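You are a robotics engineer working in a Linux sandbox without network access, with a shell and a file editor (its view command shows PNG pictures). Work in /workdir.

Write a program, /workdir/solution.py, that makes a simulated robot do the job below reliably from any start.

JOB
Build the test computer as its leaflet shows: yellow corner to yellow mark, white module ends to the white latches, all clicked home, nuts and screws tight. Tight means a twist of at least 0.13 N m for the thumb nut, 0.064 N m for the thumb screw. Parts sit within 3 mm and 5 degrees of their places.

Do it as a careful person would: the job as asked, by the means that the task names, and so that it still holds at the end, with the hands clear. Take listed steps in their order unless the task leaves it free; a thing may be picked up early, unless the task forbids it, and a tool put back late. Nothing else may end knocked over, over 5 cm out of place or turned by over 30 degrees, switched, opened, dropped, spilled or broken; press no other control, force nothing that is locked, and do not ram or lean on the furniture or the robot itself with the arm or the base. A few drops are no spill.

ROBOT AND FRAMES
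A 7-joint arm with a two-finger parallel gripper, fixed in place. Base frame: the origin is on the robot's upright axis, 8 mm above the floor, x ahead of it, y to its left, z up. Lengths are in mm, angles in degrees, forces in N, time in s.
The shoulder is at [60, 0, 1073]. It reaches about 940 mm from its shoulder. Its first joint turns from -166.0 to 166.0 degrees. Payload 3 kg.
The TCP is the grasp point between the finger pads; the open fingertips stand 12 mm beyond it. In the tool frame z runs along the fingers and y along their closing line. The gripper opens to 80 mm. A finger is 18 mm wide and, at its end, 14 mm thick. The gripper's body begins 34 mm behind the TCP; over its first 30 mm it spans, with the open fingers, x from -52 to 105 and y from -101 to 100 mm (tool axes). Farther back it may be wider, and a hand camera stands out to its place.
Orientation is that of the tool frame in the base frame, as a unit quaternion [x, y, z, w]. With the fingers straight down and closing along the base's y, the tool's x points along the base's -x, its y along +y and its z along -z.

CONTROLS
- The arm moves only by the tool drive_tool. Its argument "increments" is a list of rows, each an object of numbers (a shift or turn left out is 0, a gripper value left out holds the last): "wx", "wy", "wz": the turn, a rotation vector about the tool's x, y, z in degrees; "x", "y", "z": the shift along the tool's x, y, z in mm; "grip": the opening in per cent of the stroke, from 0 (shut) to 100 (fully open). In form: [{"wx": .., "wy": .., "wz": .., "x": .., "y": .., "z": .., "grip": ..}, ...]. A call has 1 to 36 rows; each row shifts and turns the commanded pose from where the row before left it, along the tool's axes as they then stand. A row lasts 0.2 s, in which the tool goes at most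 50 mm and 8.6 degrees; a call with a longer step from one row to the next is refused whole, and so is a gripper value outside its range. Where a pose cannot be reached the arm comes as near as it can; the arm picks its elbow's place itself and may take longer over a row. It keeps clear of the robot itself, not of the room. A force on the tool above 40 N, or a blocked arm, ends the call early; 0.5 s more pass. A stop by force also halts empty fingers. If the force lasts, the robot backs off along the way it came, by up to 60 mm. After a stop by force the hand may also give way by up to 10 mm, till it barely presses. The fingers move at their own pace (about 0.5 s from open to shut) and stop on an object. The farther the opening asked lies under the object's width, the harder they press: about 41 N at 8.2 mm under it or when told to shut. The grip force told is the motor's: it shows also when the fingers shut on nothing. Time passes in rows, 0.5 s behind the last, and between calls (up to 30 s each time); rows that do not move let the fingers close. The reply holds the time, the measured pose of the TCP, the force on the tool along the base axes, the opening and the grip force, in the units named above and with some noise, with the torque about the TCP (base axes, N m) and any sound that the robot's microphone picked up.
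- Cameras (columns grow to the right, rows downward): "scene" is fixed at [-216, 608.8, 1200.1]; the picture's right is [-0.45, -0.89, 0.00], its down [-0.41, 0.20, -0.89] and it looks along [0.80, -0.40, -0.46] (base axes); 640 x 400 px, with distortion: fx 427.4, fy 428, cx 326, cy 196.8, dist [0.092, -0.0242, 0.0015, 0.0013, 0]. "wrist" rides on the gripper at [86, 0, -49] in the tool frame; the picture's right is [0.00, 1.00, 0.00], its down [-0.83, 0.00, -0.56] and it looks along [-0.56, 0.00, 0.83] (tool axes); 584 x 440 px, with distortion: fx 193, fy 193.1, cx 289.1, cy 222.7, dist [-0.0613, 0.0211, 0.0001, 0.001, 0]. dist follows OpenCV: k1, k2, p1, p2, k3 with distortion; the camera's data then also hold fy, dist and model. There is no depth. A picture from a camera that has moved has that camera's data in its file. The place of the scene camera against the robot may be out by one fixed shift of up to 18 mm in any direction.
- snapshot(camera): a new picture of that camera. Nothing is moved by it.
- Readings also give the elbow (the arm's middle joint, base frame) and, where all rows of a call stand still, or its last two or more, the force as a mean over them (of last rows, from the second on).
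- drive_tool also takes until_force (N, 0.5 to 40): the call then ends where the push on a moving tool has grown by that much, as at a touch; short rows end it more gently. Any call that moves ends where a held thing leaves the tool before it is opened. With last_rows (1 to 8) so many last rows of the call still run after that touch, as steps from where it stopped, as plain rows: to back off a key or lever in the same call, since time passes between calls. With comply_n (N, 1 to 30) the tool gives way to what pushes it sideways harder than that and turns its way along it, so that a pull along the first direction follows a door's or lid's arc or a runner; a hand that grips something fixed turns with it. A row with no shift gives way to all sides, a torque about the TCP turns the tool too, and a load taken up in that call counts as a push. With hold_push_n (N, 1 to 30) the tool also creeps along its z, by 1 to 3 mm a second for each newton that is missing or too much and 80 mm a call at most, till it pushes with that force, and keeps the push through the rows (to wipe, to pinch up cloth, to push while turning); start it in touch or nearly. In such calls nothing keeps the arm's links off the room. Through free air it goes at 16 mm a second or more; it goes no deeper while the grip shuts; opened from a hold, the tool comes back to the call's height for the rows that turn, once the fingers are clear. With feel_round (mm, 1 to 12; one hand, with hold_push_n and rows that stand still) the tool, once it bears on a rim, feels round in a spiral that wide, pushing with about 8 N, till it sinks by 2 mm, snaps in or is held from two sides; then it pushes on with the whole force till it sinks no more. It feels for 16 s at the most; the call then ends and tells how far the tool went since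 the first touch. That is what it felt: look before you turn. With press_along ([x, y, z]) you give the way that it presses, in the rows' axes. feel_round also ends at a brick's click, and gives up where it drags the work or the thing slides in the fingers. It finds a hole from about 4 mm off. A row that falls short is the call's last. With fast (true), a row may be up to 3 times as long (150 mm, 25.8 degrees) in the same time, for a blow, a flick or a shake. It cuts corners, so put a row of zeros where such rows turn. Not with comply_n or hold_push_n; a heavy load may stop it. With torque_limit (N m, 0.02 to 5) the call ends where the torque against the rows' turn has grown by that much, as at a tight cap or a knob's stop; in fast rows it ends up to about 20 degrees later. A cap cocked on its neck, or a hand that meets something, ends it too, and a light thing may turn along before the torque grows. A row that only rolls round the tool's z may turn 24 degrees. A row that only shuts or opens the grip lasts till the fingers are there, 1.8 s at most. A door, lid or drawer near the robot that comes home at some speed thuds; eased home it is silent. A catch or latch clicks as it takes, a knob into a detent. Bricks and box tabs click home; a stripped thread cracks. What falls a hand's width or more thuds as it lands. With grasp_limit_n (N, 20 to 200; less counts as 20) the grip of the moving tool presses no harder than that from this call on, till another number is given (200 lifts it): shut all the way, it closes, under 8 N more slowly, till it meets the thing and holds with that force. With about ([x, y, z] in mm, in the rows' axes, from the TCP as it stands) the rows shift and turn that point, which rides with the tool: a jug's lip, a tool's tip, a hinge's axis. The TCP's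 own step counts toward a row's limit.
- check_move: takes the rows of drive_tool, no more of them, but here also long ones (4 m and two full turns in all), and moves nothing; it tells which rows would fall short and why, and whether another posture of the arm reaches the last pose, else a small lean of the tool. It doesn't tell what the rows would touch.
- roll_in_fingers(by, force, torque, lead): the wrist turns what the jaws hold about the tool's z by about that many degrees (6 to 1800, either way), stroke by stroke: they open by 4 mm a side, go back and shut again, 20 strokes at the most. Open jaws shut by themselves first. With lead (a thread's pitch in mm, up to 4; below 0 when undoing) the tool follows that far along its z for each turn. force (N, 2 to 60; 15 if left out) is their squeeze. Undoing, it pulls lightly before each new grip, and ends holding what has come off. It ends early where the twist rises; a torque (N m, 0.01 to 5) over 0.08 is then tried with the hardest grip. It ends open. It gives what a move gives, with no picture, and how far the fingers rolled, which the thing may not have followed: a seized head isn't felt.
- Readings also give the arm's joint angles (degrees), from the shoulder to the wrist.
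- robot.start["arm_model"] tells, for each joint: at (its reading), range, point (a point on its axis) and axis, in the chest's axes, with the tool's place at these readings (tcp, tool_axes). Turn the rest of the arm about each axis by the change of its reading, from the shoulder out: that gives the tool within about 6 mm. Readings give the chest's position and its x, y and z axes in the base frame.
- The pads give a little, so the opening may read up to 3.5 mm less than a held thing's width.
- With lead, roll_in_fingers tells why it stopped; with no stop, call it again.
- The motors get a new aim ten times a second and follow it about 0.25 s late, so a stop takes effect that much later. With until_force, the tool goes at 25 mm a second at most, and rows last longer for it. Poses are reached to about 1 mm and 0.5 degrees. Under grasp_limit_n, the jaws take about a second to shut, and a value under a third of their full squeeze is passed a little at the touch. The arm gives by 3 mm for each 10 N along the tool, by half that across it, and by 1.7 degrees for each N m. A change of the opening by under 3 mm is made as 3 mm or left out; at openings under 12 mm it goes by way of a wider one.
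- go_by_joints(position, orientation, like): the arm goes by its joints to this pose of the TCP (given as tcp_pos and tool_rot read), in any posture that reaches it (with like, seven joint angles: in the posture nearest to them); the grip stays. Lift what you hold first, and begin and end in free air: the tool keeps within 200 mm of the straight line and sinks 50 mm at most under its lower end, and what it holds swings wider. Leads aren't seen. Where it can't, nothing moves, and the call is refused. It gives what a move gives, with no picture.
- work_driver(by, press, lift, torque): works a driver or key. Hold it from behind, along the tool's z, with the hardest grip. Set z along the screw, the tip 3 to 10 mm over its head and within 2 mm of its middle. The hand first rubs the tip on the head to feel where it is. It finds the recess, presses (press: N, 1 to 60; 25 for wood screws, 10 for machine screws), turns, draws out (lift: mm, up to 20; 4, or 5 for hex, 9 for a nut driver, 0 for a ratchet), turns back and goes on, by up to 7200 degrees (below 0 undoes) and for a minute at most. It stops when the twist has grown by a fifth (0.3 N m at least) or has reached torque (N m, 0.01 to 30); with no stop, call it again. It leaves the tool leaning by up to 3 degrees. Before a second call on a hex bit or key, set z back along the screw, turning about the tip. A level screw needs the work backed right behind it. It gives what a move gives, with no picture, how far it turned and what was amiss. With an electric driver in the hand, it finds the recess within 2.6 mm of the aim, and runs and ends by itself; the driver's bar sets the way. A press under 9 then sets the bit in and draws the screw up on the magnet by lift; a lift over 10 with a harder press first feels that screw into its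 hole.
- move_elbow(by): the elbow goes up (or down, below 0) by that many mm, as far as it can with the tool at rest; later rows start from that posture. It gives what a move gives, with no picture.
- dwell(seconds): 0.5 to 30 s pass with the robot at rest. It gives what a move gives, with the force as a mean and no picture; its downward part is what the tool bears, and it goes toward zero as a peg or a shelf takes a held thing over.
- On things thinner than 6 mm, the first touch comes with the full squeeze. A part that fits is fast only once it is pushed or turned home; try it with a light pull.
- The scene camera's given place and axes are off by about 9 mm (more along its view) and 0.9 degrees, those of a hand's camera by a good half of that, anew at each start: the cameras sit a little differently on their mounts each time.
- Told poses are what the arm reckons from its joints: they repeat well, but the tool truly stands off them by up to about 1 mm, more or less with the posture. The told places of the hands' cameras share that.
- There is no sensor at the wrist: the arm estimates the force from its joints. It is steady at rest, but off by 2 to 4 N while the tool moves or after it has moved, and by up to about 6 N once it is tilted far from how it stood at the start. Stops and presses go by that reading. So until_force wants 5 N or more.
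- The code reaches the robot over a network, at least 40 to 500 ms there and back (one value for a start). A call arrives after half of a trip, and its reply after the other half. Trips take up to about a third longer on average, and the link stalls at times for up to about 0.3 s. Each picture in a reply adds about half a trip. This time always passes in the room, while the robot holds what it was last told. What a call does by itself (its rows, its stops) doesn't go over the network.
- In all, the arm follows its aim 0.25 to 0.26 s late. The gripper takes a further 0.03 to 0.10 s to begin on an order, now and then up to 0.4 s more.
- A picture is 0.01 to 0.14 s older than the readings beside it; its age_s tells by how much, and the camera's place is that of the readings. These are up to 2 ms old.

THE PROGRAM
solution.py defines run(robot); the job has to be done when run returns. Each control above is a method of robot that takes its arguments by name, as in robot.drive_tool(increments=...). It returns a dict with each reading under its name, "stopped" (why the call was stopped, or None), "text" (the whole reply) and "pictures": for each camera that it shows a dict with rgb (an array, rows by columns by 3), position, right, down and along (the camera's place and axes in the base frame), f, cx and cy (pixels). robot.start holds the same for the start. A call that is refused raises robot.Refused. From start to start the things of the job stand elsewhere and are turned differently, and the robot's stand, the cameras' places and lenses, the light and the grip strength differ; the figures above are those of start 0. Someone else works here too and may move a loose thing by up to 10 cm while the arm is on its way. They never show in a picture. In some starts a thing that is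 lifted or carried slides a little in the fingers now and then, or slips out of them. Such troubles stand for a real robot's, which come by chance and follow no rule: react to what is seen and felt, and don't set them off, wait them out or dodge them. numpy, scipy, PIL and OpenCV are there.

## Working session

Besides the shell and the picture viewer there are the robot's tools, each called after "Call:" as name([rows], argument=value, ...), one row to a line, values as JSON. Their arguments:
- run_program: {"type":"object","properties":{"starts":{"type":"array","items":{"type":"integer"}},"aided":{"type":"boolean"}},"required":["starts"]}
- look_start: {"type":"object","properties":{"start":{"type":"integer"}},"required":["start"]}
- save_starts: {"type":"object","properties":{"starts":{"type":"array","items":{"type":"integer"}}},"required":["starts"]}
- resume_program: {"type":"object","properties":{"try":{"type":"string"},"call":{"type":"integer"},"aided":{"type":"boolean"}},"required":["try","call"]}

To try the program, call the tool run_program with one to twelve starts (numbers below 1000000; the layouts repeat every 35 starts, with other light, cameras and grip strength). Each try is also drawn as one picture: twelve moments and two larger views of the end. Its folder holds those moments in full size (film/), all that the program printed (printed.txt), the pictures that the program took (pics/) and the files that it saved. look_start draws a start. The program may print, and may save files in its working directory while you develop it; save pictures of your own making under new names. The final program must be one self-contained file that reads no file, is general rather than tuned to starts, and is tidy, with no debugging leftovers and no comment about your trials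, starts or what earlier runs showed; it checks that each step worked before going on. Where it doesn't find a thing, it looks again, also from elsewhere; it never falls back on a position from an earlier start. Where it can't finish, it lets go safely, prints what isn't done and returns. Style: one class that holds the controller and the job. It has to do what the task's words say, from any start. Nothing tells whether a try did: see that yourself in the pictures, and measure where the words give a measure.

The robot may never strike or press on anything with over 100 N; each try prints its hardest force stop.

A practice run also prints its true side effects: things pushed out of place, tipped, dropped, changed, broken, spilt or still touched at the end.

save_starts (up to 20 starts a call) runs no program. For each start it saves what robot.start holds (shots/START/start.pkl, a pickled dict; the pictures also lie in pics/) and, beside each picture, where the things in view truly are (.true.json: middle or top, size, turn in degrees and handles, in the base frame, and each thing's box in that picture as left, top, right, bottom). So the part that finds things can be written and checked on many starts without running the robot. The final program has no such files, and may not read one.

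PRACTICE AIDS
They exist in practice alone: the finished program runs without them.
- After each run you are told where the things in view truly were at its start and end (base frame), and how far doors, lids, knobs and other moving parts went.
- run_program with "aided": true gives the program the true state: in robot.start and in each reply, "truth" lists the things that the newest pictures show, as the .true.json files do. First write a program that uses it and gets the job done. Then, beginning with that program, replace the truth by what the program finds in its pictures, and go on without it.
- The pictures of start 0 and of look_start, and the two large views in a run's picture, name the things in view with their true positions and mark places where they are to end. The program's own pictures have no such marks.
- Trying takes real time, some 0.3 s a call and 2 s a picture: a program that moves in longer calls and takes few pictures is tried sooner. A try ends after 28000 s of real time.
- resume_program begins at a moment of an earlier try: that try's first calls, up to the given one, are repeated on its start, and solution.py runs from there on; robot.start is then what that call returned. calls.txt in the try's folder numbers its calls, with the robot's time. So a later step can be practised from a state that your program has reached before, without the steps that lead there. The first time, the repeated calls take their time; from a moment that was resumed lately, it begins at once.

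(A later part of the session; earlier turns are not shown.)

```bash
cd /workdir && ls -la . src dev && wc -l src/*.py
```

```text
.:
total 96
drwxr-xr-x  9 agent agent  4096 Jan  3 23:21 .
drwxr-xr-x 22 root  root   4096 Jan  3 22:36 ..
drwxr-xr-x  2 agent agent  4096 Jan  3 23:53 dev
drwxr-xr-x  2 agent agent  4096 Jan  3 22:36 pics
drwxr-xr-x 22 agent agent  4096 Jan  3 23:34 runs
drwxr-xr-x 42 agent agent  4096 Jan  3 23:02 shots
-rw-r--r--  1 agent agent 54003 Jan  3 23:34 solution.py
drwxr-xr-x  2 agent agent  4096 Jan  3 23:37 src
drwxr-xr-x  3 agent agent  4096 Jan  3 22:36 start0
drwxr-xr-x  2 agent agent  4096 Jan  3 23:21 v

dev:
total 54388
drwxr-xr-x 2 agent agent     4096 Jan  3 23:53 .
drwxr-xr-x 9 agent agent     4096 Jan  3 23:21 ..
-rw-r--r-- 1 agent agent     3713 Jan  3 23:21 ba.py
-rw-r--r-- 1 agent agent     2466 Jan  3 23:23 board.pkl
-rw-r--r-- 1 agent agent      760 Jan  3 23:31 build.py
-rw-r--r-- 1 agent agent    65154 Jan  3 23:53 built.py
-rw-r--r-- 1 agent agent     2754 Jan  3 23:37 d.py
-rw-r--r-- 1 agent agent     2547 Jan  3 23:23 f1.py
-rw-r--r-- 1 agent agent      617 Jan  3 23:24 f2.py
-rw-r--r-- 1 agent agent     3960 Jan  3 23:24 f3.py
-rw-r--r-- 1 agent agent     1383 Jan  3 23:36 f4.py
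-rw-r--r-- 1 agent agent      580 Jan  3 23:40 f5.py
-rw-r--r-- 1 agent agent     2511 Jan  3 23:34 h_base.py
-rw-r--r-- 1 agent agent      120 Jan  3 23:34 h_survey.py
-rw-r--r-- 1 agent agent     3392 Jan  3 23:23 m.py
-rw-r--r-- 1 agent agent 18513733 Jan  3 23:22 s2.pkl
-rw-r--r-- 1 agent agent 37029824 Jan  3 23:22 s4.pkl
-rw-r--r-- 1 agent agent      700 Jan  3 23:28 t1.py
-rw-r--r-- 1 agent agent     1500 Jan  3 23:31 t2.py
-rw-r--r-- 1 agent agent     1080 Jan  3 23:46 t3.py
-rw-r--r-- 1 agent agent      859 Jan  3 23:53 t4.py
-rw-r--r-- 1 agent agent     1801 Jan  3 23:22 u.py
-rw-r--r-- 1 agent agent     2367 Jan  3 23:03 x0.py

src:
total 92
drwxr-xr-x 2 agent agent  4096 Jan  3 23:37 .
drwxr-xr-x 9 agent agent  4096 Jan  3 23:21 ..
-rw-r--r-- 1 agent agent  4693 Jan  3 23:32 a_geom.py
-rw-r--r-- 1 agent agent 22454 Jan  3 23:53 b_vision.py
-rw-r--r-- 1 agent agent 10496 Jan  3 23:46 c_models.py
-rw-r--r-- 1 agent agent  8674 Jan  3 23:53 d_finding.py
-rw-r--r-- 1 agent agent  8239 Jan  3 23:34 e_arm.py
-rw-r--r-- 1 agent agent 10606 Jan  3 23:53 f_sight.py
-rw-r--r-- 1 agent agent    43 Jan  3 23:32 z_run.py
  145 src/a_geom.py
  435 src/b_vision.py
  177 src/c_models.py
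  150 src/d_finding.py
  166 src/e_arm.py
  183 src/f_sight.py
    2 src/z_run.py
 1258 total
```

```bash
cd /workdir && cat src/a_geom.py src/b_vision.py
```

```text
"""Builds the test computer: processor, heat sink, nuts, fan, modules, cards, screws, boot stick.

Lengths are in mm, angles in degrees unless a name says otherwise. A pose is a 4 x 4 matrix.
"""
import itertools
from types import SimpleNamespace as Record

import cv2
import numpy as np
from scipy import ndimage
from scipy.spatial.transform import Rotation

cv2.setNumThreads(1)


# ---------------------------------------------------------------- poses

X, Y, Z = np.eye(3)


def pose(rotation=None, position=(0, 0, 0)):
    out = np.eye(4)
    if rotation is not None:
        out[:3, :3] = rotation
    out[:3, 3] = position
    return out


def shift(x=0.0, y=0.0, z=0.0):
    return pose(None, (x, y, z))


def turn(axis, degrees):
    return pose(cv2.Rodrigues(np.radians(float(degrees)) * np.asarray(axis, float))[0])


def inverse(frame):
    return pose(frame[:3, :3].T, -frame[:3, :3].T @ frame[:3, 3])


def carry(frame, points):
    return np.asarray(points, float) @ frame[:3, :3].T + frame[:3, 3]


def nudge(step):
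    """The pose for a shift (first three values) and a rotation vector in radians (last three)."""
    return pose(cv2.Rodrigues(np.array(step[3:], float))[0], step[:3])


def step_of(frame):
    return np.r_[frame[:3, 3], Rotation.from_matrix(frame[:3, :3]).as_rotvec()]


def adjoint(frame):
    """Converts small motions from the axes of a pose to those that it is given in."""
    out = np.zeros((6, 6))
    out[:3, :3] = out[3:, 3:] = frame[:3, :3]
    out[:3, 3:] = np.cross(frame[:3, 3], frame[:3, :3].T).T
    return out


def apart(first, second):
    """Distance and angle between two poses."""
    cosine = (np.sum(first[:3, :3] * second[:3, :3]) - 1) / 2
    return norm(first[:3, 3] - second[:3, 3]), np.degrees(np.arccos(np.clip(cosine, -1, 1)))


def between(first, second, share):
    spin = step_of(inverse(first) @ second)[3:]
    return pose(first[:3, :3] @ cv2.Rodrigues(spin * share)[0],
                first[:3, 3] + share * (second[:3, 3] - first[:3, 3]))


def norm(vectors):
    return np.sqrt(np.sum(np.square(vectors), axis=-1))


def unit(vectors):
    return vectors / np.maximum(norm(vectors), 1e-9)[..., None]


def heading(vector):
    return np.degrees(np.arctan2(vector[1], vector[0]))


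def axes_from(z, x):
    """The rotation with this z axis whose x axis is nearest to x."""
    z = unit(np.asarray(z, float))
    y = unit(np.cross(z, x))
    return np.column_stack([np.cross(y, z), y, z])


# ---------------------------------------------------------------- cameras

def make_view(picture):
    axes = np.column_stack([picture[name] for name in ("right", "down", "along")])
    told = pose(Rotation.from_matrix(axes).as_matrix(), picture["position"])
    return Record(rgb=np.asarray(picture["rgb"], np.uint8), told=told, eye=told,
                  focal=np.array([picture["f"], picture.get("fy", picture["f"])]),
                  centre=np.array([picture["cx"], picture["cy"]]),
                  lens=np.array(picture.get("dist", np.zeros(5)), float))


def distort(lens, flat):
    x, y = flat[..., 0], flat[..., 1]
    r2 = np.minimum(x * x + y * y, 4.0)
    gain = 1 + r2 * (lens[0] + r2 * (lens[1] + r2 * lens[4]))
    return np.stack([x * gain + 2 * lens[2] * x * y + lens[3] * (r2 + 2 * x * x),
                     y * gain + 2 * lens[3] * x * y + lens[2] * (r2 + 2 * y * y)], axis=-1)


def to_pixels(view, local):
    """Pixels of points that are given in the camera's frame."""
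    depth = np.maximum(local[..., 2:], 1.0)
    pixels = distort(view.lens, np.clip(local[..., :2] / depth, -9, 9)) * view.focal + view.centre
    return np.where(depth > 1.0, pixels, -999.0)


def project(view, points):
    return to_pixels(view, carry(inverse(view.eye), points))


def rays(view, pixels):
    wanted = (np.asarray(pixels, float) - view.centre) / view.focal
    flat = wanted.copy()
    for _ in range(12):
        flat += 0.8 * (wanted - distort(view.lens, flat))
    return unit(np.concatenate([flat, np.ones_like(flat[..., :1])], axis=-1)) @ view.eye[:3, :3].T


def on_level(view, pixels, height):
    way, eye = rays(view, pixels), view.eye[:3, 3]
    return eye + way * ((height - eye[2]) / np.minimum(way[..., 2:], -1e-3))


def sample(image, pixels):
    """Bilinear look-up of an image at an array of pixels; zero outside the image."""
    flat = np.asarray(pixels, np.float32).reshape(-1, 2)
    padded = np.zeros((len(flat) // 1024 + 1, 1024, 2), np.float32)
    padded.reshape(-1, 2)[:len(flat)] = flat
    values = cv2.remap(image, padded, None, cv2.INTER_LINEAR)
    values = values.reshape((-1,) + image.shape[2:])[:len(flat)]
    return values.reshape(np.shape(pixels)[:-1] + image.shape[2:])


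from a_geom import *  # DEV
# ---------------------------------------------------------------- colours

# Hue range in degrees and saturation range of each paint, after white balance.
HUES = {"teal": (152, 190, 0.30, 1.2), "green": (80, 154, 0.15, 1.2), "yellow": (33, 62, 0.42, 1.2),
        "red": (-9, 13, 0.48, 1.2), "orange": (17, 35, 0.66, 1.2), "copper": (9, 29, 0.40, 0.85),
        "blue": (208, 240, 0.35, 1.2), "pink": (-28, 4, 0.17, 0.52)}
PAINTS = list(HUES) + ["white", "black", "metal", "any"]
BEYOND = len(PAINTS)


def ramp(values, edge, width):
    return np.clip(0.5 + (values - edge) / width, 0, 1)


def balance(view, gains):
    """Prepares a view for fitting: gains map the bench's grey to about 0.55."""
    view.image = cv2.GaussianBlur(view.rgb.astype(np.float32), (0, 0), 0.6) * np.float32(gains)
    view.hsv = cv2.cvtColor(view.image + 0.02, cv2.COLOR_RGB2HSV)
    view.maps = {}
    return view


def likeness(view, paint):
    """For each pixel, from 0 to 1, how much it looks like the paint."""
    if paint not in view.maps:
        hue, strength, light = cv2.split(view.hsv)
        if paint in HUES:
            low, high, weakest, strongest = HUES[paint]
            off = np.abs((hue - (low + high) / 2 + 180) % 360 - 180)
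            like = (ramp(-off, (low - high) / 2, 8) * ramp(strength, weakest, 0.14)
                    * ramp(-strength, -strongest, 0.14) * ramp(light * strength, 0.03, 0.03))
        elif paint == "white":
            like = ramp(-strength, -0.3, 0.2) * ramp(light, 0.33, 0.25)
        elif paint == "black":
            like = ramp(-light, -0.42, 0.2) * ramp(-light * strength, -0.1, 0.08)
        elif paint == "metal":
            like = 0.4 + 0.6 * ramp(-strength, -0.3, 0.25)
        else:
            like = np.full_like(hue, 0.8)
        view.maps[paint] = like.astype(np.float32)
    return view.maps[paint]


# ---------------------------------------------------------------- shapes

def block(x, y, z, paint, edges=True):
    """A box from its ranges along the axes; a single number is a width about zero."""
    low, high = np.array([(-s / 2, s / 2) if np.isscalar(s) else sorted(s) for s in (x, y, z)], float).T
    return Record(low=low, high=high, paint=PAINTS.index(paint), round=False, edges=edges)


def rod(x, y, diameter, z, paint, edges=True):
    """A cylinder along z."""
    solid = block(about(x, diameter), about(y, diameter), z, paint, edges)
    solid.round = True
    return solid


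def about(middle, width):
    return middle - width / 2, middle + width / 2


def make_shape(solids, spacing=2.5):
    """Gathers solids into arrays, with sample points along their edges."""
    shape = Record(solids=solids, spacing=spacing, **{name: np.array([getattr(solid, name) for solid in solids])
                                                      for name in ("low", "high", "paint", "round")})
    rows = []
    for index, solid in enumerate(solids):
        size = solid.high - solid.low
        counts = np.clip(size / spacing, 1, 24).astype(int)
        shares = [(np.arange(count) + 0.5) / count for count in counts]
        if solid.edges and solid.round:
            for angle in np.linspace(0, 2 * np.pi, max(8, 3 * counts[0]), endpoint=False):
                cos, sin = np.cos(angle), np.sin(angle)
                rows += [(index, 0.5 + cos / 2, 0.5 + sin / 2, end, -sin, cos, 0, 0) for end in (0, 1)]
            rows += [(index, 0.5, 0.5, share, 0, 0, 1, side)
                     for share in shares[2] for side in (-1, 1) if size[2] > 1.5]
        elif solid.edges:
            for axis, first, second in itertools.product(np.flatnonzero(size > 1.5), (0, 1), (0, 1)):
                rows += [(index, *np.roll([share, first, second], axis), *np.eye(3)[axis], 0)
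                         for share in shares[axis]]
    rows = np.array(rows).reshape(-1, 8)
    shape.owner, shape.share, shape.tangent, shape.flank = (
        rows[:, 0].astype(int), rows[:, 1:4], rows[:, 4:7], rows[:, 7])
    shape.middle = (shape.low.min(0) + shape.high.max(0)) / 2
    shape.size = shape.high.max(0) - shape.low.min(0)
    return shape


def cast(shape, eye, ways, grow=0.0):
    """Rays from one point in the shape's frame: distance, solid and face axis of their first hits."""
    low, high = shape.low - grow - eye, shape.high + grow - eye
    middle, radius = (low + high) / 2, norm(high - low) / 2
    ray, solid = np.nonzero(np.sum(middle ** 2, 1) - (ways @ middle.T) ** 2 < radius ** 2)
    way = ways[ray] + 1e-12
    ends = np.stack([low[solid] / way, high[solid] / way])
    enter, leave = ends.min(0), ends.max(0)
    curved = shape.round[solid]
    flat, centre = way[curved, :2], middle[solid[curved], :2]
    length2 = np.sum(flat ** 2, 1)
    nearest = np.sum(flat * centre, 1) / length2
    gap = nearest ** 2 - (np.sum(centre ** 2, 1) - ((high - low)[solid[curved], 0] / 2) ** 2) / length2
    root = np.where(gap > 0, np.sqrt(np.abs(gap)), -1.0)
    enter[curved, :2], leave[curved, :2] = (nearest - root)[:, None], (nearest + root)[:, None]
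    distance = enter.max(1)
    hits = np.flatnonzero((distance < leave.min(1)) & (distance > 0))
    hits = hits[np.argsort(-distance[hits], kind="stable")]
    first, which, face = np.full(len(ways), 1e6), np.full(len(ways), -1), np.full(len(ways), -1)
    first[ray[hits]], which[ray[hits]], face[ray[hits]] = distance[hits], solid[hits], enter[hits].argmax(1)
    return first, which, face


def in_sight(view, points, screens, border=4, slack=2.5):
    """Which points lie in the picture with neither the hand nor one of the screens before them."""
    pixels = project(view, points)
    seen = np.all((pixels > border) & (pixels < np.array(view.rgb.shape[1::-1]) - 1 - border), axis=-1)
    lengths = norm(points - view.eye[:3, 3])
    ways = unit(points - view.eye[:3, 3])
    for shape, frame, grow in list(view.screens) + list(screens):
        middle = carry(frame, shape.middle) - view.eye[:3, 3]
        index = np.flatnonzero(seen & (middle @ middle - (ways @ middle) ** 2 < np.sum((shape.size / 2 + grow) ** 2)))
        if len(index):
            first = cast(shape, carry(inverse(frame), view.eye[:3, 3]), ways[index] @ frame[:3, :3], grow)[0]
            seen[index] = first > lengths[index] - slack * grow - 0.5
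    return seen


def uncovered(view):
    """For each pixel 1, or 0 where one of the view's screens covers it."""
    height, width = view.rgb.shape[:2]
    ways = rays(view, np.stack(np.meshgrid(np.arange(1.5, width, 4), np.arange(1.5, height, 4)), axis=-1))
    clear = np.ones(ways.shape[:2], np.float32)
    for shape, frame, grow in view.screens:
        hits = cast(shape, carry(inverse(frame), view.eye[:3, 3]), ways.reshape(-1, 3) @ frame[:3, :3], grow)[1]
        clear[hits.reshape(clear.shape) >= 0] = 0
    return cv2.resize(clear, (width, height))


# ---------------------------------------------------------------- fitting shapes to pictures

def edge_points(shape, eye):
    low, size = shape.low[shape.owner], (shape.high - shape.low)[shape.owner]
    points = low + size * shape.share
    toward = eye[:2] - points[:, :2]
    swing = np.arccos(np.minimum(size[:, 0] / 2 / np.maximum(norm(toward), 1e-6), 1))
    angle = np.arctan2(toward[:, 1], toward[:, 0]) + shape.flank * swing
    points[:, :2] += (np.abs(shape.flank) * size[:, 0] / 2)[:, None] * np.c_[np.cos(angle), np.sin(angle)]
    return points


def visible_edges(view, shape, frame, screens=()):
    """The edge points of a shape that the view should show, with the paints on their two sides."""
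    eye = carry(inverse(frame), view.eye[:3, 3])
    points = edge_points(shape, eye)
    index = np.flatnonzero(cast(shape, eye, unit(points - eye), -0.02)[0] > norm(points - eye) - 0.3)
    index = index[in_sight(view, carry(frame, points[index]), screens)]
    points, tangent = points[index], shape.tangent[index]
    way = unit(points - eye)
    across = unit(np.cross(tangent, way))
    sides = [cast(shape, eye, unit(way + side * across * 0.9 / view.focal[0])) for side in (-1, 1)]
    paints = np.array([np.where(side[1] < 0, BEYOND, shape.paint[side[1]]) for side in sides])
    crease = paints[0] == paints[1]
    keep = (~crease | (sides[0][2] != sides[1][2])) & (norm(np.cross(tangent, way)) > 0.2)
    pixels = project(view, carry(frame, points))
    along = unit(project(view, carry(frame, points + 0.1 * tangent)) - pixels)
    normal = np.c_[-along[:, 1], along[:, 0]]
    normal *= np.sign(np.sum(normal * (project(view, carry(frame, points + 0.1 * across)) - pixels), 1))[:, None]
    return Record(index=index[keep], points=points[keep], pixels=pixels[keep], normal=normal[keep],
                  paints=paints[:, keep], crease=crease[keep])


def match_edges(view, edges, reach):
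    """Seeks each edge along its normal; adds how far off it lies, in pixels, and how well it shows."""
    steps = np.arange(-np.ceil(reach) - 2, np.ceil(reach) + 2.1, 0.5)
    lines = edges.pixels[:, None] + edges.normal[:, None] * steps[:, None]
    sideways = np.c_[edges.normal[:, 1], -edges.normal[:, 0]][:, None] * 0.7
    colours = (sample(view.image, lines + sideways) + sample(view.image, lines - sideways)) / 2
    change = colours[:, 4:-2] - colours[:, 2:-4]
    grey = change.mean(-1)
    slope = np.sqrt(grey ** 2 + 1.5 * np.sum((change - grey[..., None]) ** 2, -1))
    fits = np.ones((2,) + slope.shape)
    for paint in np.unique(edges.paints[edges.paints < BEYOND]):
        for side, near in ((0, np.s_[:, :-6]), (1, np.s_[:, 6:])):
            rows = edges.paints[side] == paint
            fits[side, rows] = 0.12 + 0.88 * sample(likeness(view, PAINTS[paint]), lines[rows][near])
            rows = (edges.paints[side] == BEYOND) & (edges.paints[1 - side] == paint) & (paint < len(HUES))
            fits[side, rows] = 1 - 0.6 * sample(likeness(view, PAINTS[paint]), lines[rows][near])
    peak = (slope[:, 1:-1] >= slope[:, :-2]) & (slope[:, 1:-1] > slope[:, 2:])
    clear = np.maximum(slope - 0.006, 0)
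    quality = (clear / (clear + 0.025) * fits[0] * fits[1])[:, 1:-1] * peak
    best = np.argmax(quality * np.exp(-0.5 * (steps[4:-4] / reach) ** 2), axis=1)
    row = np.arange(len(best))
    before, top, after = (slope[row, best + k] for k in range(3))
    edges.offset = steps[4:-4][best] + 0.25 * np.clip((after - before) / (2 * top - before - after + 1e-9), -1, 1)
    edges.quality = quality[row, best]
    return edges


def edge_rows(view, frame, edges):
    """How the edge offsets change with a small motion of the shape in its own frame."""
    seen = inverse(view.eye) @ frame
    base = to_pixels(view, carry(seen, edges.points))
    slide = np.column_stack([np.sum((to_pixels(view, carry(seen, edges.points + 0.01 * axis)) - base)
                                    * edges.normal, 1) / 0.01 for axis in np.eye(3)])
    return np.hstack([slide, np.cross(edges.points, slide)])


def edge_weights(edges, misses, reach):
    scale = max(0.45, 0.35 * reach)
    return edges.quality * np.where(edges.crease, 0.4, 1.0) / (1 + (misses / scale) ** 2) ** 2


def spread(shift_mm, turn_degrees):
    """Standard deviations of a pose along and about three axes."""
    return np.r_[np.ones(3) * shift_mm, np.radians(np.ones(3) * turn_degrees)]


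def solve_edges(found, rows, reach, doubt, gone):
    """The step that brings matched edges together, heedless of outliers, and the share that then fit."""
    edges = Record(**{name: np.concatenate([getattr(each, name) for each in found])
                      for name in ("offset", "quality", "crease")})
    step = np.zeros(len(doubt))
    if len(rows) < 8:
        return step, 0.0
    for width in (3, 1.5, 1, 1):
        weights = edge_weights(edges, edges.offset - rows @ step, reach * width)
        step = np.linalg.solve((rows.T * weights) @ rows + np.diag(doubt ** -2.0),
                               (rows.T * weights) @ edges.offset - gone / doubt ** 2)
    close = edges.quality * np.exp(-0.5 * ((edges.offset - rows @ step) / 0.7) ** 2)
    return step, np.average(close, weights=np.where(edges.crease, 0.2, 1.0))


def fit_shape(views, shape, frame, doubt, anchor=None, reaches=(8, 5, 3, 2, 2), screens=(), expected=None):
    """Moves a shape till its edges lie on those of the views.

    doubt tells how far it may move from the expected pose, along and about the anchor's axes.
    Returns the pose and a score from 0 to 1.
    """
    expected = frame if expected is None else expected
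    anchor = pose(None, carry(expected, shape.middle)) if anchor is None else anchor
    local = inverse(expected) @ anchor
    score = 0.0
    for reach in reaches:
        found = [match_edges(view, visible_edges(view, shape, frame, screens), reach) for view in views]
        rows = np.vstack([edge_rows(view, frame, each) for view, each in zip(views, found)]) @ adjoint(local)
        step, score = solve_edges(found, rows, reach, doubt, step_of(inverse(anchor) @ frame @ local))
        frame = frame @ local @ nudge(step) @ inverse(local)
    return frame, score


def skin(shape, spacing):
    """Points on the outer faces of a shape, with their normals, paints and areas."""
    rows = []
    for solid in shape.solids:
        size, middle = solid.high - solid.low, (solid.high + solid.low) / 2
        counts = np.maximum(np.round(size / spacing), 1).astype(int)
        lines = [solid.low[k] + size[k] * (np.arange(counts[k]) + 0.5) / counts[k] for k in range(3)]
        for axis, side in itertools.product((2,) if solid.round else range(3), (-1, 1)):
            level = [middle[axis] + side * size[axis] / 2]
            area = np.prod(np.delete(size / counts, axis))
            rows += [(*point, *(side * np.eye(3)[axis]), solid.paint, area)
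                     for point in itertools.product(*lines[:axis], level, *lines[axis + 1:])
                     if not solid.round or norm(point[:2] - middle[:2]) < size[0] / 2]
        around = max(6, 3 * counts[0]) if solid.round else 0
        for angle in np.linspace(0, 2 * np.pi, around, endpoint=False):
            out = np.array([np.cos(angle), np.sin(angle)])
            rows += [(*(middle[:2] + out * size[0] / 2), z, *out, 0, solid.paint,
                      np.pi * size[0] * size[2] / around / counts[2]) for z in lines[2]]
    rows = np.array(rows)
    rows = rows[distance_to(shape, rows[:, :3] + 0.03 * rows[:, 3:6]) > 0.01]
    return Record(points=rows[:, :3], normals=rows[:, 3:6], paint=rows[:, 6].astype(int), area=rows[:, 7])


def distance_to(shape, points):
    """Signed distances of points, given in the shape's frame, from its surface."""
    half = (shape.high - shape.low) / 2
    off = np.abs(points[:, None] - (shape.high + shape.low) / 2)
    over = off - half
    over[:, shape.round, 0] = norm(off[:, shape.round, :2]) - half[shape.round, 0]
    over[:, shape.round, 1] = -1e3
    return (norm(np.maximum(over, 0)) + np.minimum(over.max(2), 0)).min(1)


def outline(shape):
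    """Points along all edges of a shape."""
    if not hasattr(shape, "outline"):
        points = []
        for solid in shape.solids:
            size, middle = solid.high - solid.low, (solid.high + solid.low) / 2
            lines = [np.linspace(solid.low[k], solid.high[k], int(size[k] / shape.spacing) + 2) for k in range(3)]
            if solid.round:
                points += [(*(middle[:2] + size[0] / 2 * np.array([np.cos(angle), np.sin(angle)])), z)
                           for angle in np.arange(12) * np.pi / 6 for z in (*lines[2][:-1:3], solid.high[2])]
            else:
                ends = list(zip(solid.low, solid.high))
                for axis in range(3):
                    points += itertools.product(*ends[:axis], lines[axis], *ends[axis + 1:])
        shape.outline = np.unique(np.round(points, 1), axis=0)
    return shape.outline


def gap(first, first_frame, second, second_frame, limit):
    """The distance between two shapes, or the limit if that is less."""
    reach = (norm(first.size) + norm(second.size)) / 2
    if norm(carry(first_frame, first.middle) - carry(second_frame, second.middle)) < reach + limit:
        relative = inverse(first_frame) @ second_frame
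        for shape, other, frame in ((first, second, relative), (second, first, inverse(relative))):
            points = carry(frame, outline(other))
            near = np.all(np.abs(points - shape.middle) < shape.size / 2 + limit, axis=1)
            if near.any():
                limit = min(limit, distance_to(shape, points[near]).min())
    return limit


def blobs(mask, least):
    """The middles of a mask's connected regions, the largest first."""
    _, _, stats, middles = cv2.connectedComponentsWithStats(mask.astype(np.uint8))
    areas = stats[:, cv2.CC_STAT_AREA]
    return [middles[k] for k in 1 + np.argsort(-areas[1:]) if areas[k] >= least]


def fit_mount(views, shape, frame, error, reaches):
    """Fits the camera's error on its mount together with the pose of a level shape seen from all round."""
    doubt = np.r_[spread(30, (0.03, 0.03, 5)), spread(8, 1)]
    score = 0.0
    for reach in reaches:
        found, rows = [], []
        for view in views:
            view.eye = view.told @ error
            found.append(match_edges(view, visible_edges(view, shape, frame), reach))
            own = edge_rows(view, frame, found[-1])
            rows.append(np.hstack([own, -own @ adjoint(inverse(frame) @ view.eye)]))
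        level = pose(turn(Z, heading(frame[:, 0]))[:3, :3], frame[:3, 3])
        step, score = solve_edges(found, np.vstack(rows), reach, doubt,
                                  np.r_[step_of(inverse(level) @ frame), step_of(error)])
        frame, error = frame @ nudge(step[:6]), error @ nudge(step[6:])
    for view in views:
        view.eye = view.told @ error
    return frame, error, score


DIRECTIONS = unit(np.array([way for way in itertools.product(range(-2, 3), repeat=3) if np.abs(way).max() == 2]))


def patches(shape):
    """A coarse skin, with the directions from which each of its points can be seen."""
    if not hasattr(shape, "patches"):
        sides = np.sort(shape.size)
        shape.patches = faces = skin(shape, np.sqrt(sides[2] * (sides[1] + sides[0]) / 130))
        large = faces.area > 0.08 * np.median(faces.area)
        for name, values in list(vars(faces).items()):
            setattr(faces, name, values[large])
        eyes = shape.middle + DIRECTIONS * 8 * sides[2]
        faces.open = np.array([(faces.normals @ way < 0.05) | (
            cast(shape, eye, unit(faces.points - eye))[0] > norm(faces.points - eye) - 0.2)
            for way, eye in zip(DIRECTIONS, eyes)])
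    return shape.patches


def evidence(view, paint):
    """For each pixel, from -1 to 1, whether it shows a part of that paint; about 0 if dark or hidden."""
    if ("evidence", paint) not in view.maps:
        like = showing(view, paint)
        if paint in HUES:
            like = np.maximum(like, 0.42 * ramp(-view.hsv[..., 2], -0.24, 0.12))
        view.maps["evidence", paint] = (2 * like - 1) * view.clear * (paint != "any")
    return view.maps["evidence", paint]


def showing(view, paint):
    """Like likeness, but the bench does not pass for metal or for any paint."""
    return likeness(view, paint) * (standing_out(view) if paint in ("metal", "any") else 1)


def standing_out(view):
    """For each pixel, from 0 to 1, how little it looks like the smooth grey of the bench."""
    if "standing out" not in view.maps:
        grey = np.log(view.image.mean(2) + 0.05)
        detail = np.abs(cv2.GaussianBlur(grey, (0, 0), 0.6) - cv2.GaussianBlur(grey, (0, 0), 2.0))
        view.maps["standing out"] = np.maximum.reduce([
            ramp(cv2.GaussianBlur(detail, (0, 0), 1.2), 0.035, 0.04),
            ramp(view.hsv[..., 2], 0.8, 0.15), ramp(view.hsv[..., 1], 0.22, 0.1)]).astype(np.float32)
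    return view.maps["standing out"]


def exposed(view, shape, frames, screens=()):
    """For each of many poses, the pixels of a shape's patches and the areas with which the view shows them."""
    faces = patches(shape)
    points = faces.points @ frames[:, :3, :3].transpose(0, 2, 1) + frames[:, None, :3, 3]
    eyes = np.einsum("kji,kj->ki", frames[:, :3, :3], view.eye[:3, 3] - frames[:, :3, 3])
    ways = unit(eyes - shape.middle)
    shown = np.maximum(ways @ faces.normals.T, 0) * faces.area * faces.open[np.argmax(ways @ DIRECTIONS.T, 1)]
    if screens:
        shown = shown * in_sight(view, points.reshape(-1, 3), screens).reshape(shown.shape)
    return project(view, points), shown


def agreement(views, shape, frames, screens=()):
    """For each of many poses, how well the views show the shape's paints there: in all, and from -1 to 1."""
    paints = patches(shape).paint
    total, count = np.zeros(len(frames)), np.zeros(len(frames))
    for view in views:
        pixels, shown = exposed(view, shape, frames, screens)
        for paint in np.unique(paints):
            mine = paints == paint
            total += np.sum(sample(evidence(view, PAINTS[paint]), pixels[:, mine]) * shown[:, mine], 1)
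        count += np.sum(sample(view.clear, pixels) * shown, 1)
    return total, total / np.maximum(count, 1e-6)


def search_shape(views, shape, frames, doubt, rounds=9, keep=4):
    """Improves the best of many guessed poses by random steps; returns them with their agreement."""
    chance = np.random.default_rng(0)
    frames = np.array(frames)
    totals = np.concatenate([agreement(views, shape, frames[k:k + 200])[0] for k in range(0, len(frames), 200)])
    leaders = []
    for frame in frames[np.argsort(-totals)[:150]]:
        if len(leaders) < keep and all(apart(frame, other)[1] > 35 or apart(frame, other)[0] > 40
                                       for other in leaders):
            leaders.append(frame)
    found = []
    for frame in leaders:
        for scale in np.geomspace(1, 0.12, rounds):
            steps = chance.normal(size=(48, 6)) * doubt * scale
            steps[0] = 0
            middle = pose(None, carry(frame, shape.middle))
            tried = np.array([middle @ nudge(step) @ inverse(middle) @ frame for step in steps])
            best = np.argsort(-agreement(views, shape, tried)[0])[:5]
            frame = middle @ nudge(np.average(steps[best], 0, (6, 4, 3, 2, 1))) @ inverse(middle) @ frame
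        total, share = agreement(views, shape, frame[None])
        found.append(Record(frame=frame, total=total[0], share=share[0]))
    return sorted(found, key=lambda each: -each.total)
```

```bash
cd /workdir && cat src/c_models.py
```

```text
from b_vision import *  # DEV
# ---------------------------------------------------------------- the kit

# The board's frame: origin in the middle of its top face, y toward the screw rail, z up.
BENCH = -21.6
SOCKET = (55.0, -5.0, 3.3)
STUDS = [(55.0, -57.0), (55.0, 47.0)]
STUD_TOP = 30.0
MODULE_SLOTS = [(x, -5.0, 3.0) for x in (-7.0, 117.0, -29.0, 139.0)]
CARD_SLOTS = {"sound card": (-138.0, 45.0, 3.0), "network card": (-98.0, 45.0, 3.0),
              "graphics card": (-58.0, 45.0, 3.0)}
SCREW_HOLES = [(x, 135.0) for x in (-138.0, -98.0, -58.0)]
RACK_SLOTS = {"sound card": (-45.0, 0.0, 6.0), "network card": (0.0, 0.0, 6.0), "graphics card": (45.0, 0.0, 6.0)}
RAIL_TOP = 70.5
PORT = (55.0, -100.0, 3.0)


def corners(middle, inner, leg, z):
    """Four black angles round a rectangle with the half widths inner."""
    solids = []
    for signs in itertools.product((-1, 1), repeat=2):
        near, far, end = (np.array(middle[:2]) + np.multiply(signs, np.add(inner, k)) for k in (0, 2.4, -leg))
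        solids += [block((near[0], far[0]), (end[1], far[1]), z, "black"),
                   block((end[0], far[0]), (near[1], far[1]), z, "black")]
    return solids


def board_shape():
    solids = [block(330, (-132, 150), (BENCH, -10.6), "black"), block(305, 244, (-1.6, 0), "teal"),
              block(about(SOCKET[0], 44), about(SOCKET[1], 44), (0, 0.7), "white"),
              block(about(SOCKET[0], 30), about(SOCKET[1], 30), (3.1, SOCKET[2]), "yellow"),
              block(about(PORT[0], 15.6), about(PORT[1], 7.8), (0, 14.4), "metal"),
              block((88, 140), (-116, -106), (0, 11.8), "white"), rod(-62, -62, 20, (0, 3.4), "metal"),
              block((-128, -88), (-92, -52), (0, 9), "metal"), block((5, 102), (79, 86), (0, 8), "any", False),
              block((-160, -36), (126, 144), (58.5, RAIL_TOP), "black")]
    solids += corners(SOCKET, (19.3, 19.3), 7, (0.7, 5.6))
    solids += [block(about(x, 8), (126, 144), (-10.6, 58.5), "black") for x in (-156, -40)]
    solids += [rod(x, y, 4.2, (RAIL_TOP, RAIL_TOP + 0.05), "any") for x, y in SCREW_HOLES]
    solids += [block(x, (98, 122), (0, top), "metal") for x, top in (
        ((0, 16), 27.7), ((22, 40), 29.6), ((48, 78), 12.8), ((86, 102), 27.7), ((110, 140), 15.8))]
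    for name, (x, y, _) in CARD_SLOTS.items():
        solids.append(block(about(x, 8.3), about(y, 94.6), (0, 10.1), "red" if name == "graphics card" else "white"))
    for x, y, _ in MODULE_SLOTS:
        solids += [block(about(x, 8.3), about(y, 143.6), (0, 10.1), "black"),
                   block(about(x, 6.6), (-81.9, -76.8), (0, 13), "white")]
    for x, y in STUDS:
        solids += [rod(x, y, 9, (0, 11.3), "metal"), rod(x, y, 4.8, (11.3, STUD_TOP - 1), "metal")]
    return make_shape(solids, 4)


def card_shape(paint, end, top, *extras):
    """Origin in the middle of the gold edge, y toward the bracket, z up."""
    return make_shape([block(1.6, (end, 77.6), (7, top), paint), block(1.7, 84, (0, 7), "yellow"),
                       block(18, (77.6, 79), (9, 69), "metal"), block(18, (79, 99.5), (67.6, 69), "metal"),
                       rod(0, 90, 5, (69, 69.05), "any"), block((-8, -0.8), (61, 77.6), (23, 41), "metal"), *extras])


def sink_shape():
    solids = [block(78, 56, (5.5, 36), "metal"), block(21.5, 124, (4, 6.4), "metal"),
              block(36, 36, (0, 5.5), "metal", False)]
    solids += [rod(0, y, 6, (6.4, 6.45), "black") for y in (-52, 52)]
    return make_shape(solids + corners((0, 0), (30.4, 25.4), 7, (36, 41)))


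SHAPES = {
    "board": board_shape(),
    "processor": make_shape([block(37.5, 37.5, (0, 1.4), "green"), block(32.2, 32.2, (1.4, 4.3), "white")] + [
        block((-18.8, -18.8 + side), (-18.8, -8.8 - side), (1.3, 4.4), "yellow", False) for side in (2, 5, 8)], 2),
    "heat sink": sink_shape(),
    "thumb nut": make_shape([rod(0, 0, 11.8, (0, 16.2), "metal"), rod(0, 0, 17.7, (16.2, 30), "yellow")], 1.5),
    "cooler fan": make_shape([block(60, 50, (0, 15.3), "black"), rod(0, 0, 44, (15.3, 15.6), "copper")]),
    "memory module": make_shape([block(6, (-52.5, 66.3), (7, 38), "blue"), block(6, (-66.3, -52.5), (7, 15), "blue"),
                                 block(6.3, (-66.4, -52.5), (15, 38), "white"), block(1.4, 133, (0, 7), "any", False)]),
    "sound card": card_shape("yellow", -57, 59),
    "network card": card_shape("green", -47, 52),
    "graphics card": card_shape("red", -68, 62.3, block((-12.7, -0.8), (-60, 52.5), (13.5, 56), "red")),
    "thumb screw": make_shape([rod(0, 0, 3.2, (0, 7.3), "metal"), rod(0, 0, 6, (7.3, 13.5), "metal"),
                               rod(0, 0, 13.5, (13.5, 25), "metal")], 1.2),
    "boot stick": make_shape([block(17.5, 8.6, (12, 44.6), "orange"), block(12, 4.5, (0, 12), "metal")], 2),
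    "processor stand": make_shape([block(44, 44, (0, 3.3), "pink"), block(22, 22, (3.3, 13), "pink")]),
    "stick stand": make_shape([block(40, 30, (0, 14.5), "pink")]),
    "module tray": make_shape([block(104.5, 144.5, (0, 13), "pink")], 4),
    "card rack": make_shape([block(134.5, 96, (0, 12.8), "pink"), block((32, 40), 80, (12.8, 19), "pink")] + [
        block(about(x, 2.7), 85.6, (12.8, 12.85), "any") for x, _, _ in RACK_SLOTS.values()], 4),
    "screw stand": make_shape([block(107.5, 29.8, (0, 10.8), "pink")] + [
        rod(x, 0, 3.8, (10.8, 10.85), "any") for x in (-38, 0, 38)]),
    "label feeder": make_shape([block(119, (-49.5, 59), (0, 73.2), "black"), block(90, (-83.3, -8), (74.8, 75.4), "white")], 6),
    "leaflet": make_shape([block(420, (0, 1.4), (0, 297), "white"), block(410, (1.4, 90), (5, 290), "any", False)], 10),
    "backdrop": make_shape([block(1800, (0, 100), (0, 300), "any", False)], 25),
    "flanks": make_shape([block((side * 490, side * 1100), (0, 100), (0, 300), "any", False) for side in (-1, 1)], 25),
    "joint": make_shape([rod(0, 0, 150, 130, "any", False)], 60),
}
BACKDROP = shift(0, 250, BENCH) @ turn(X, -26.8)
CRUISE = 115.0


# ---------------------------------------------------------------- the robot's build

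def hand_shape(opening, cache={}):
    """Fingers, body, camera and wrist as boxes in the tool frame."""
    half = round(opening) / 2
    if half not in cache:
        solids = [block(width, (side * (half + inner), side * (half + outer)), z, "any", False)
                  for side in (-1, 1) for width, inner, outer, z in (
                      (18, 0, 15, (4, 12)), (19, 0, 18, (-6, 4)), (20, 3, 22, (-15, -6)), (21, 3, 26.5, (-34, -15)))]
        solids += [block(x, y, z, "any", False) for x, y, z in (
            (40, 202, (-52, -34)), (52, 204, (-75, -52)), (64, 208, (-126, -75)), ((-53, -20), 36, (-86, -42)),
            ((20, 80), 12, (-92, -56)), ((70, 106), 28, (-72, -34)), ((-85, -10), (-85, -10), (-150, -103)))]
        cache[half] = make_shape(solids + [rod(0, 0, 96, (-262, -100), "any", False)], 60)
    return cache[half]


UPPER_ARM, FOREARM, ELBOW_OFFSET, WRIST_OFFSET, HAND_LENGTH = 316.0, 384.0, 82.5, 88.0, 207.0


def postures(tool, shoulder, limits):
    """The arm's postures for a tool pose, over a range of angles of its last joint."""
    last = np.radians(np.tile(np.arange(limits[6, 0] + 2, limits[6, 1], 3.0), 2))[:, None]
    branch = np.repeat([[1], [-1]], len(last) // 2, axis=0)
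    x, y, z = tool[:3, :3].T
    outward, axis6 = np.sin(last) * y - np.cos(last) * x, np.sin(last) * x + np.cos(last) * y
    wrist = tool[:3, 3] - shoulder - HAND_LENGTH * z - WRIST_OFFSET * outward
    a, b = 2 * (UPPER_ARM * FOREARM - ELBOW_OFFSET ** 2), 2 * ELBOW_OFFSET * (UPPER_ARM + FOREARM)
    stretch = (norm(wrist) ** 2 - UPPER_ARM ** 2 - FOREARM ** 2 - 2 * ELBOW_OFFSET ** 2) / np.hypot(a, b)
    bend = (np.arctan2(b, a) + np.arccos(np.clip(stretch, -1, 1)))[:, None]
    along = UPPER_ARM * np.cos(bend) + ELBOW_OFFSET * np.sin(bend) + FOREARM
    across = ELBOW_OFFSET * (np.cos(bend) - 1) - UPPER_ARM * np.sin(bend)
    flat = wrist - axis6 * np.sum(wrist * axis6, 1, keepdims=True)
    cosine = along / norm(flat)[:, None]
    axis5 = cosine * unit(flat) + branch * np.sqrt(np.maximum(1 - cosine ** 2, 0)) * np.cross(axis6, unit(flat))
    inward = (wrist - along * axis5) / across
    axis4, axis3 = np.cross(axis5, inward), np.cos(bend) * axis5 - np.sin(bend) * inward

    def angle(first, second, axis):
        return np.arctan2(np.sum(np.cross(first, second) * axis, 1), np.sum(first * second, 1))

    axis2 = unit(np.cross(Z, axis3))
    axis2 *= np.where(np.sum(axis2 * axis4, 1) < 0, -1, 1)[:, None]
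    joints = np.degrees(np.column_stack([
        np.arctan2(-axis2[:, 0], axis2[:, 1]), angle(Z, axis3, axis2), angle(axis2, axis4, axis3), bend,
        angle(axis4, axis6, axis5), (angle(axis5, z, axis6) + 1.5) % (2 * np.pi) - 1.5, last]))
    slack = np.minimum(joints - limits[:, 0], limits[:, 1] - joints).min(1)
    real = (np.abs(stretch) < 1) & (np.abs(cosine[:, 0]) < 1) & (slack > 0)
    swivel = np.degrees(angle(unit(np.cross(Z, wrist)), axis4, unit(wrist)))
    elbow = UPPER_ARM * axis3 + ELBOW_OFFSET * np.cross(axis4, axis3)
    return Record(joints=joints[real], slack=slack[real], swivel=swivel[real],
                  wrist=wrist[real] + shoulder, elbow=elbow[real] + shoulder)


DOWNWARD = pose(np.diag([-1.0, 1.0, -1.0]))


def from_polar(shoulder, values):
    """The tool pose for bearing, radius, height, sideward and inward lean, and roll."""
    bearing, radius, height, sideward, inward, roll = values
    return (shift(*shoulder[:2]) @ turn(Z, bearing) @ nudge([radius, 0, height, *np.radians([sideward, inward, 0])])
            @ DOWNWARD @ turn(Z, roll))


def to_polar(shoulder, tool, joints):
    """The reverse of from_polar, with the roll counted as the wrist's joints count it."""
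    place = tool[:3, 3] - shoulder
    z = turn(Z, -heading(place))[:3, :3] @ tool[:3, 2]
    lean = unit(np.cross(z, Z)) * np.degrees(np.arccos(np.clip(-z[2], -1, 1)))
    roll = joints[6] + joints[4] * np.cos(np.radians(joints[5]))
    values = np.array([heading(place), norm(place[:2]), tool[2, 3], lean[0], lean[1], roll])
    values[5] += heading((inverse(from_polar(shoulder, values)) @ tool)[:, 0])
    return values


def subdivide(poses, stride, swing=7.8):
    """Evenly spaced poses from the first of the given ones through the others."""
    steps = []
    for start, end in zip(poses, poses[1:]):
        count = max(1, int(np.ceil(max(np.divide(apart(start, end), (stride, swing))))))
        steps += [between(start, end, (k + 1) / count) for k in range(count)]
    return steps
```

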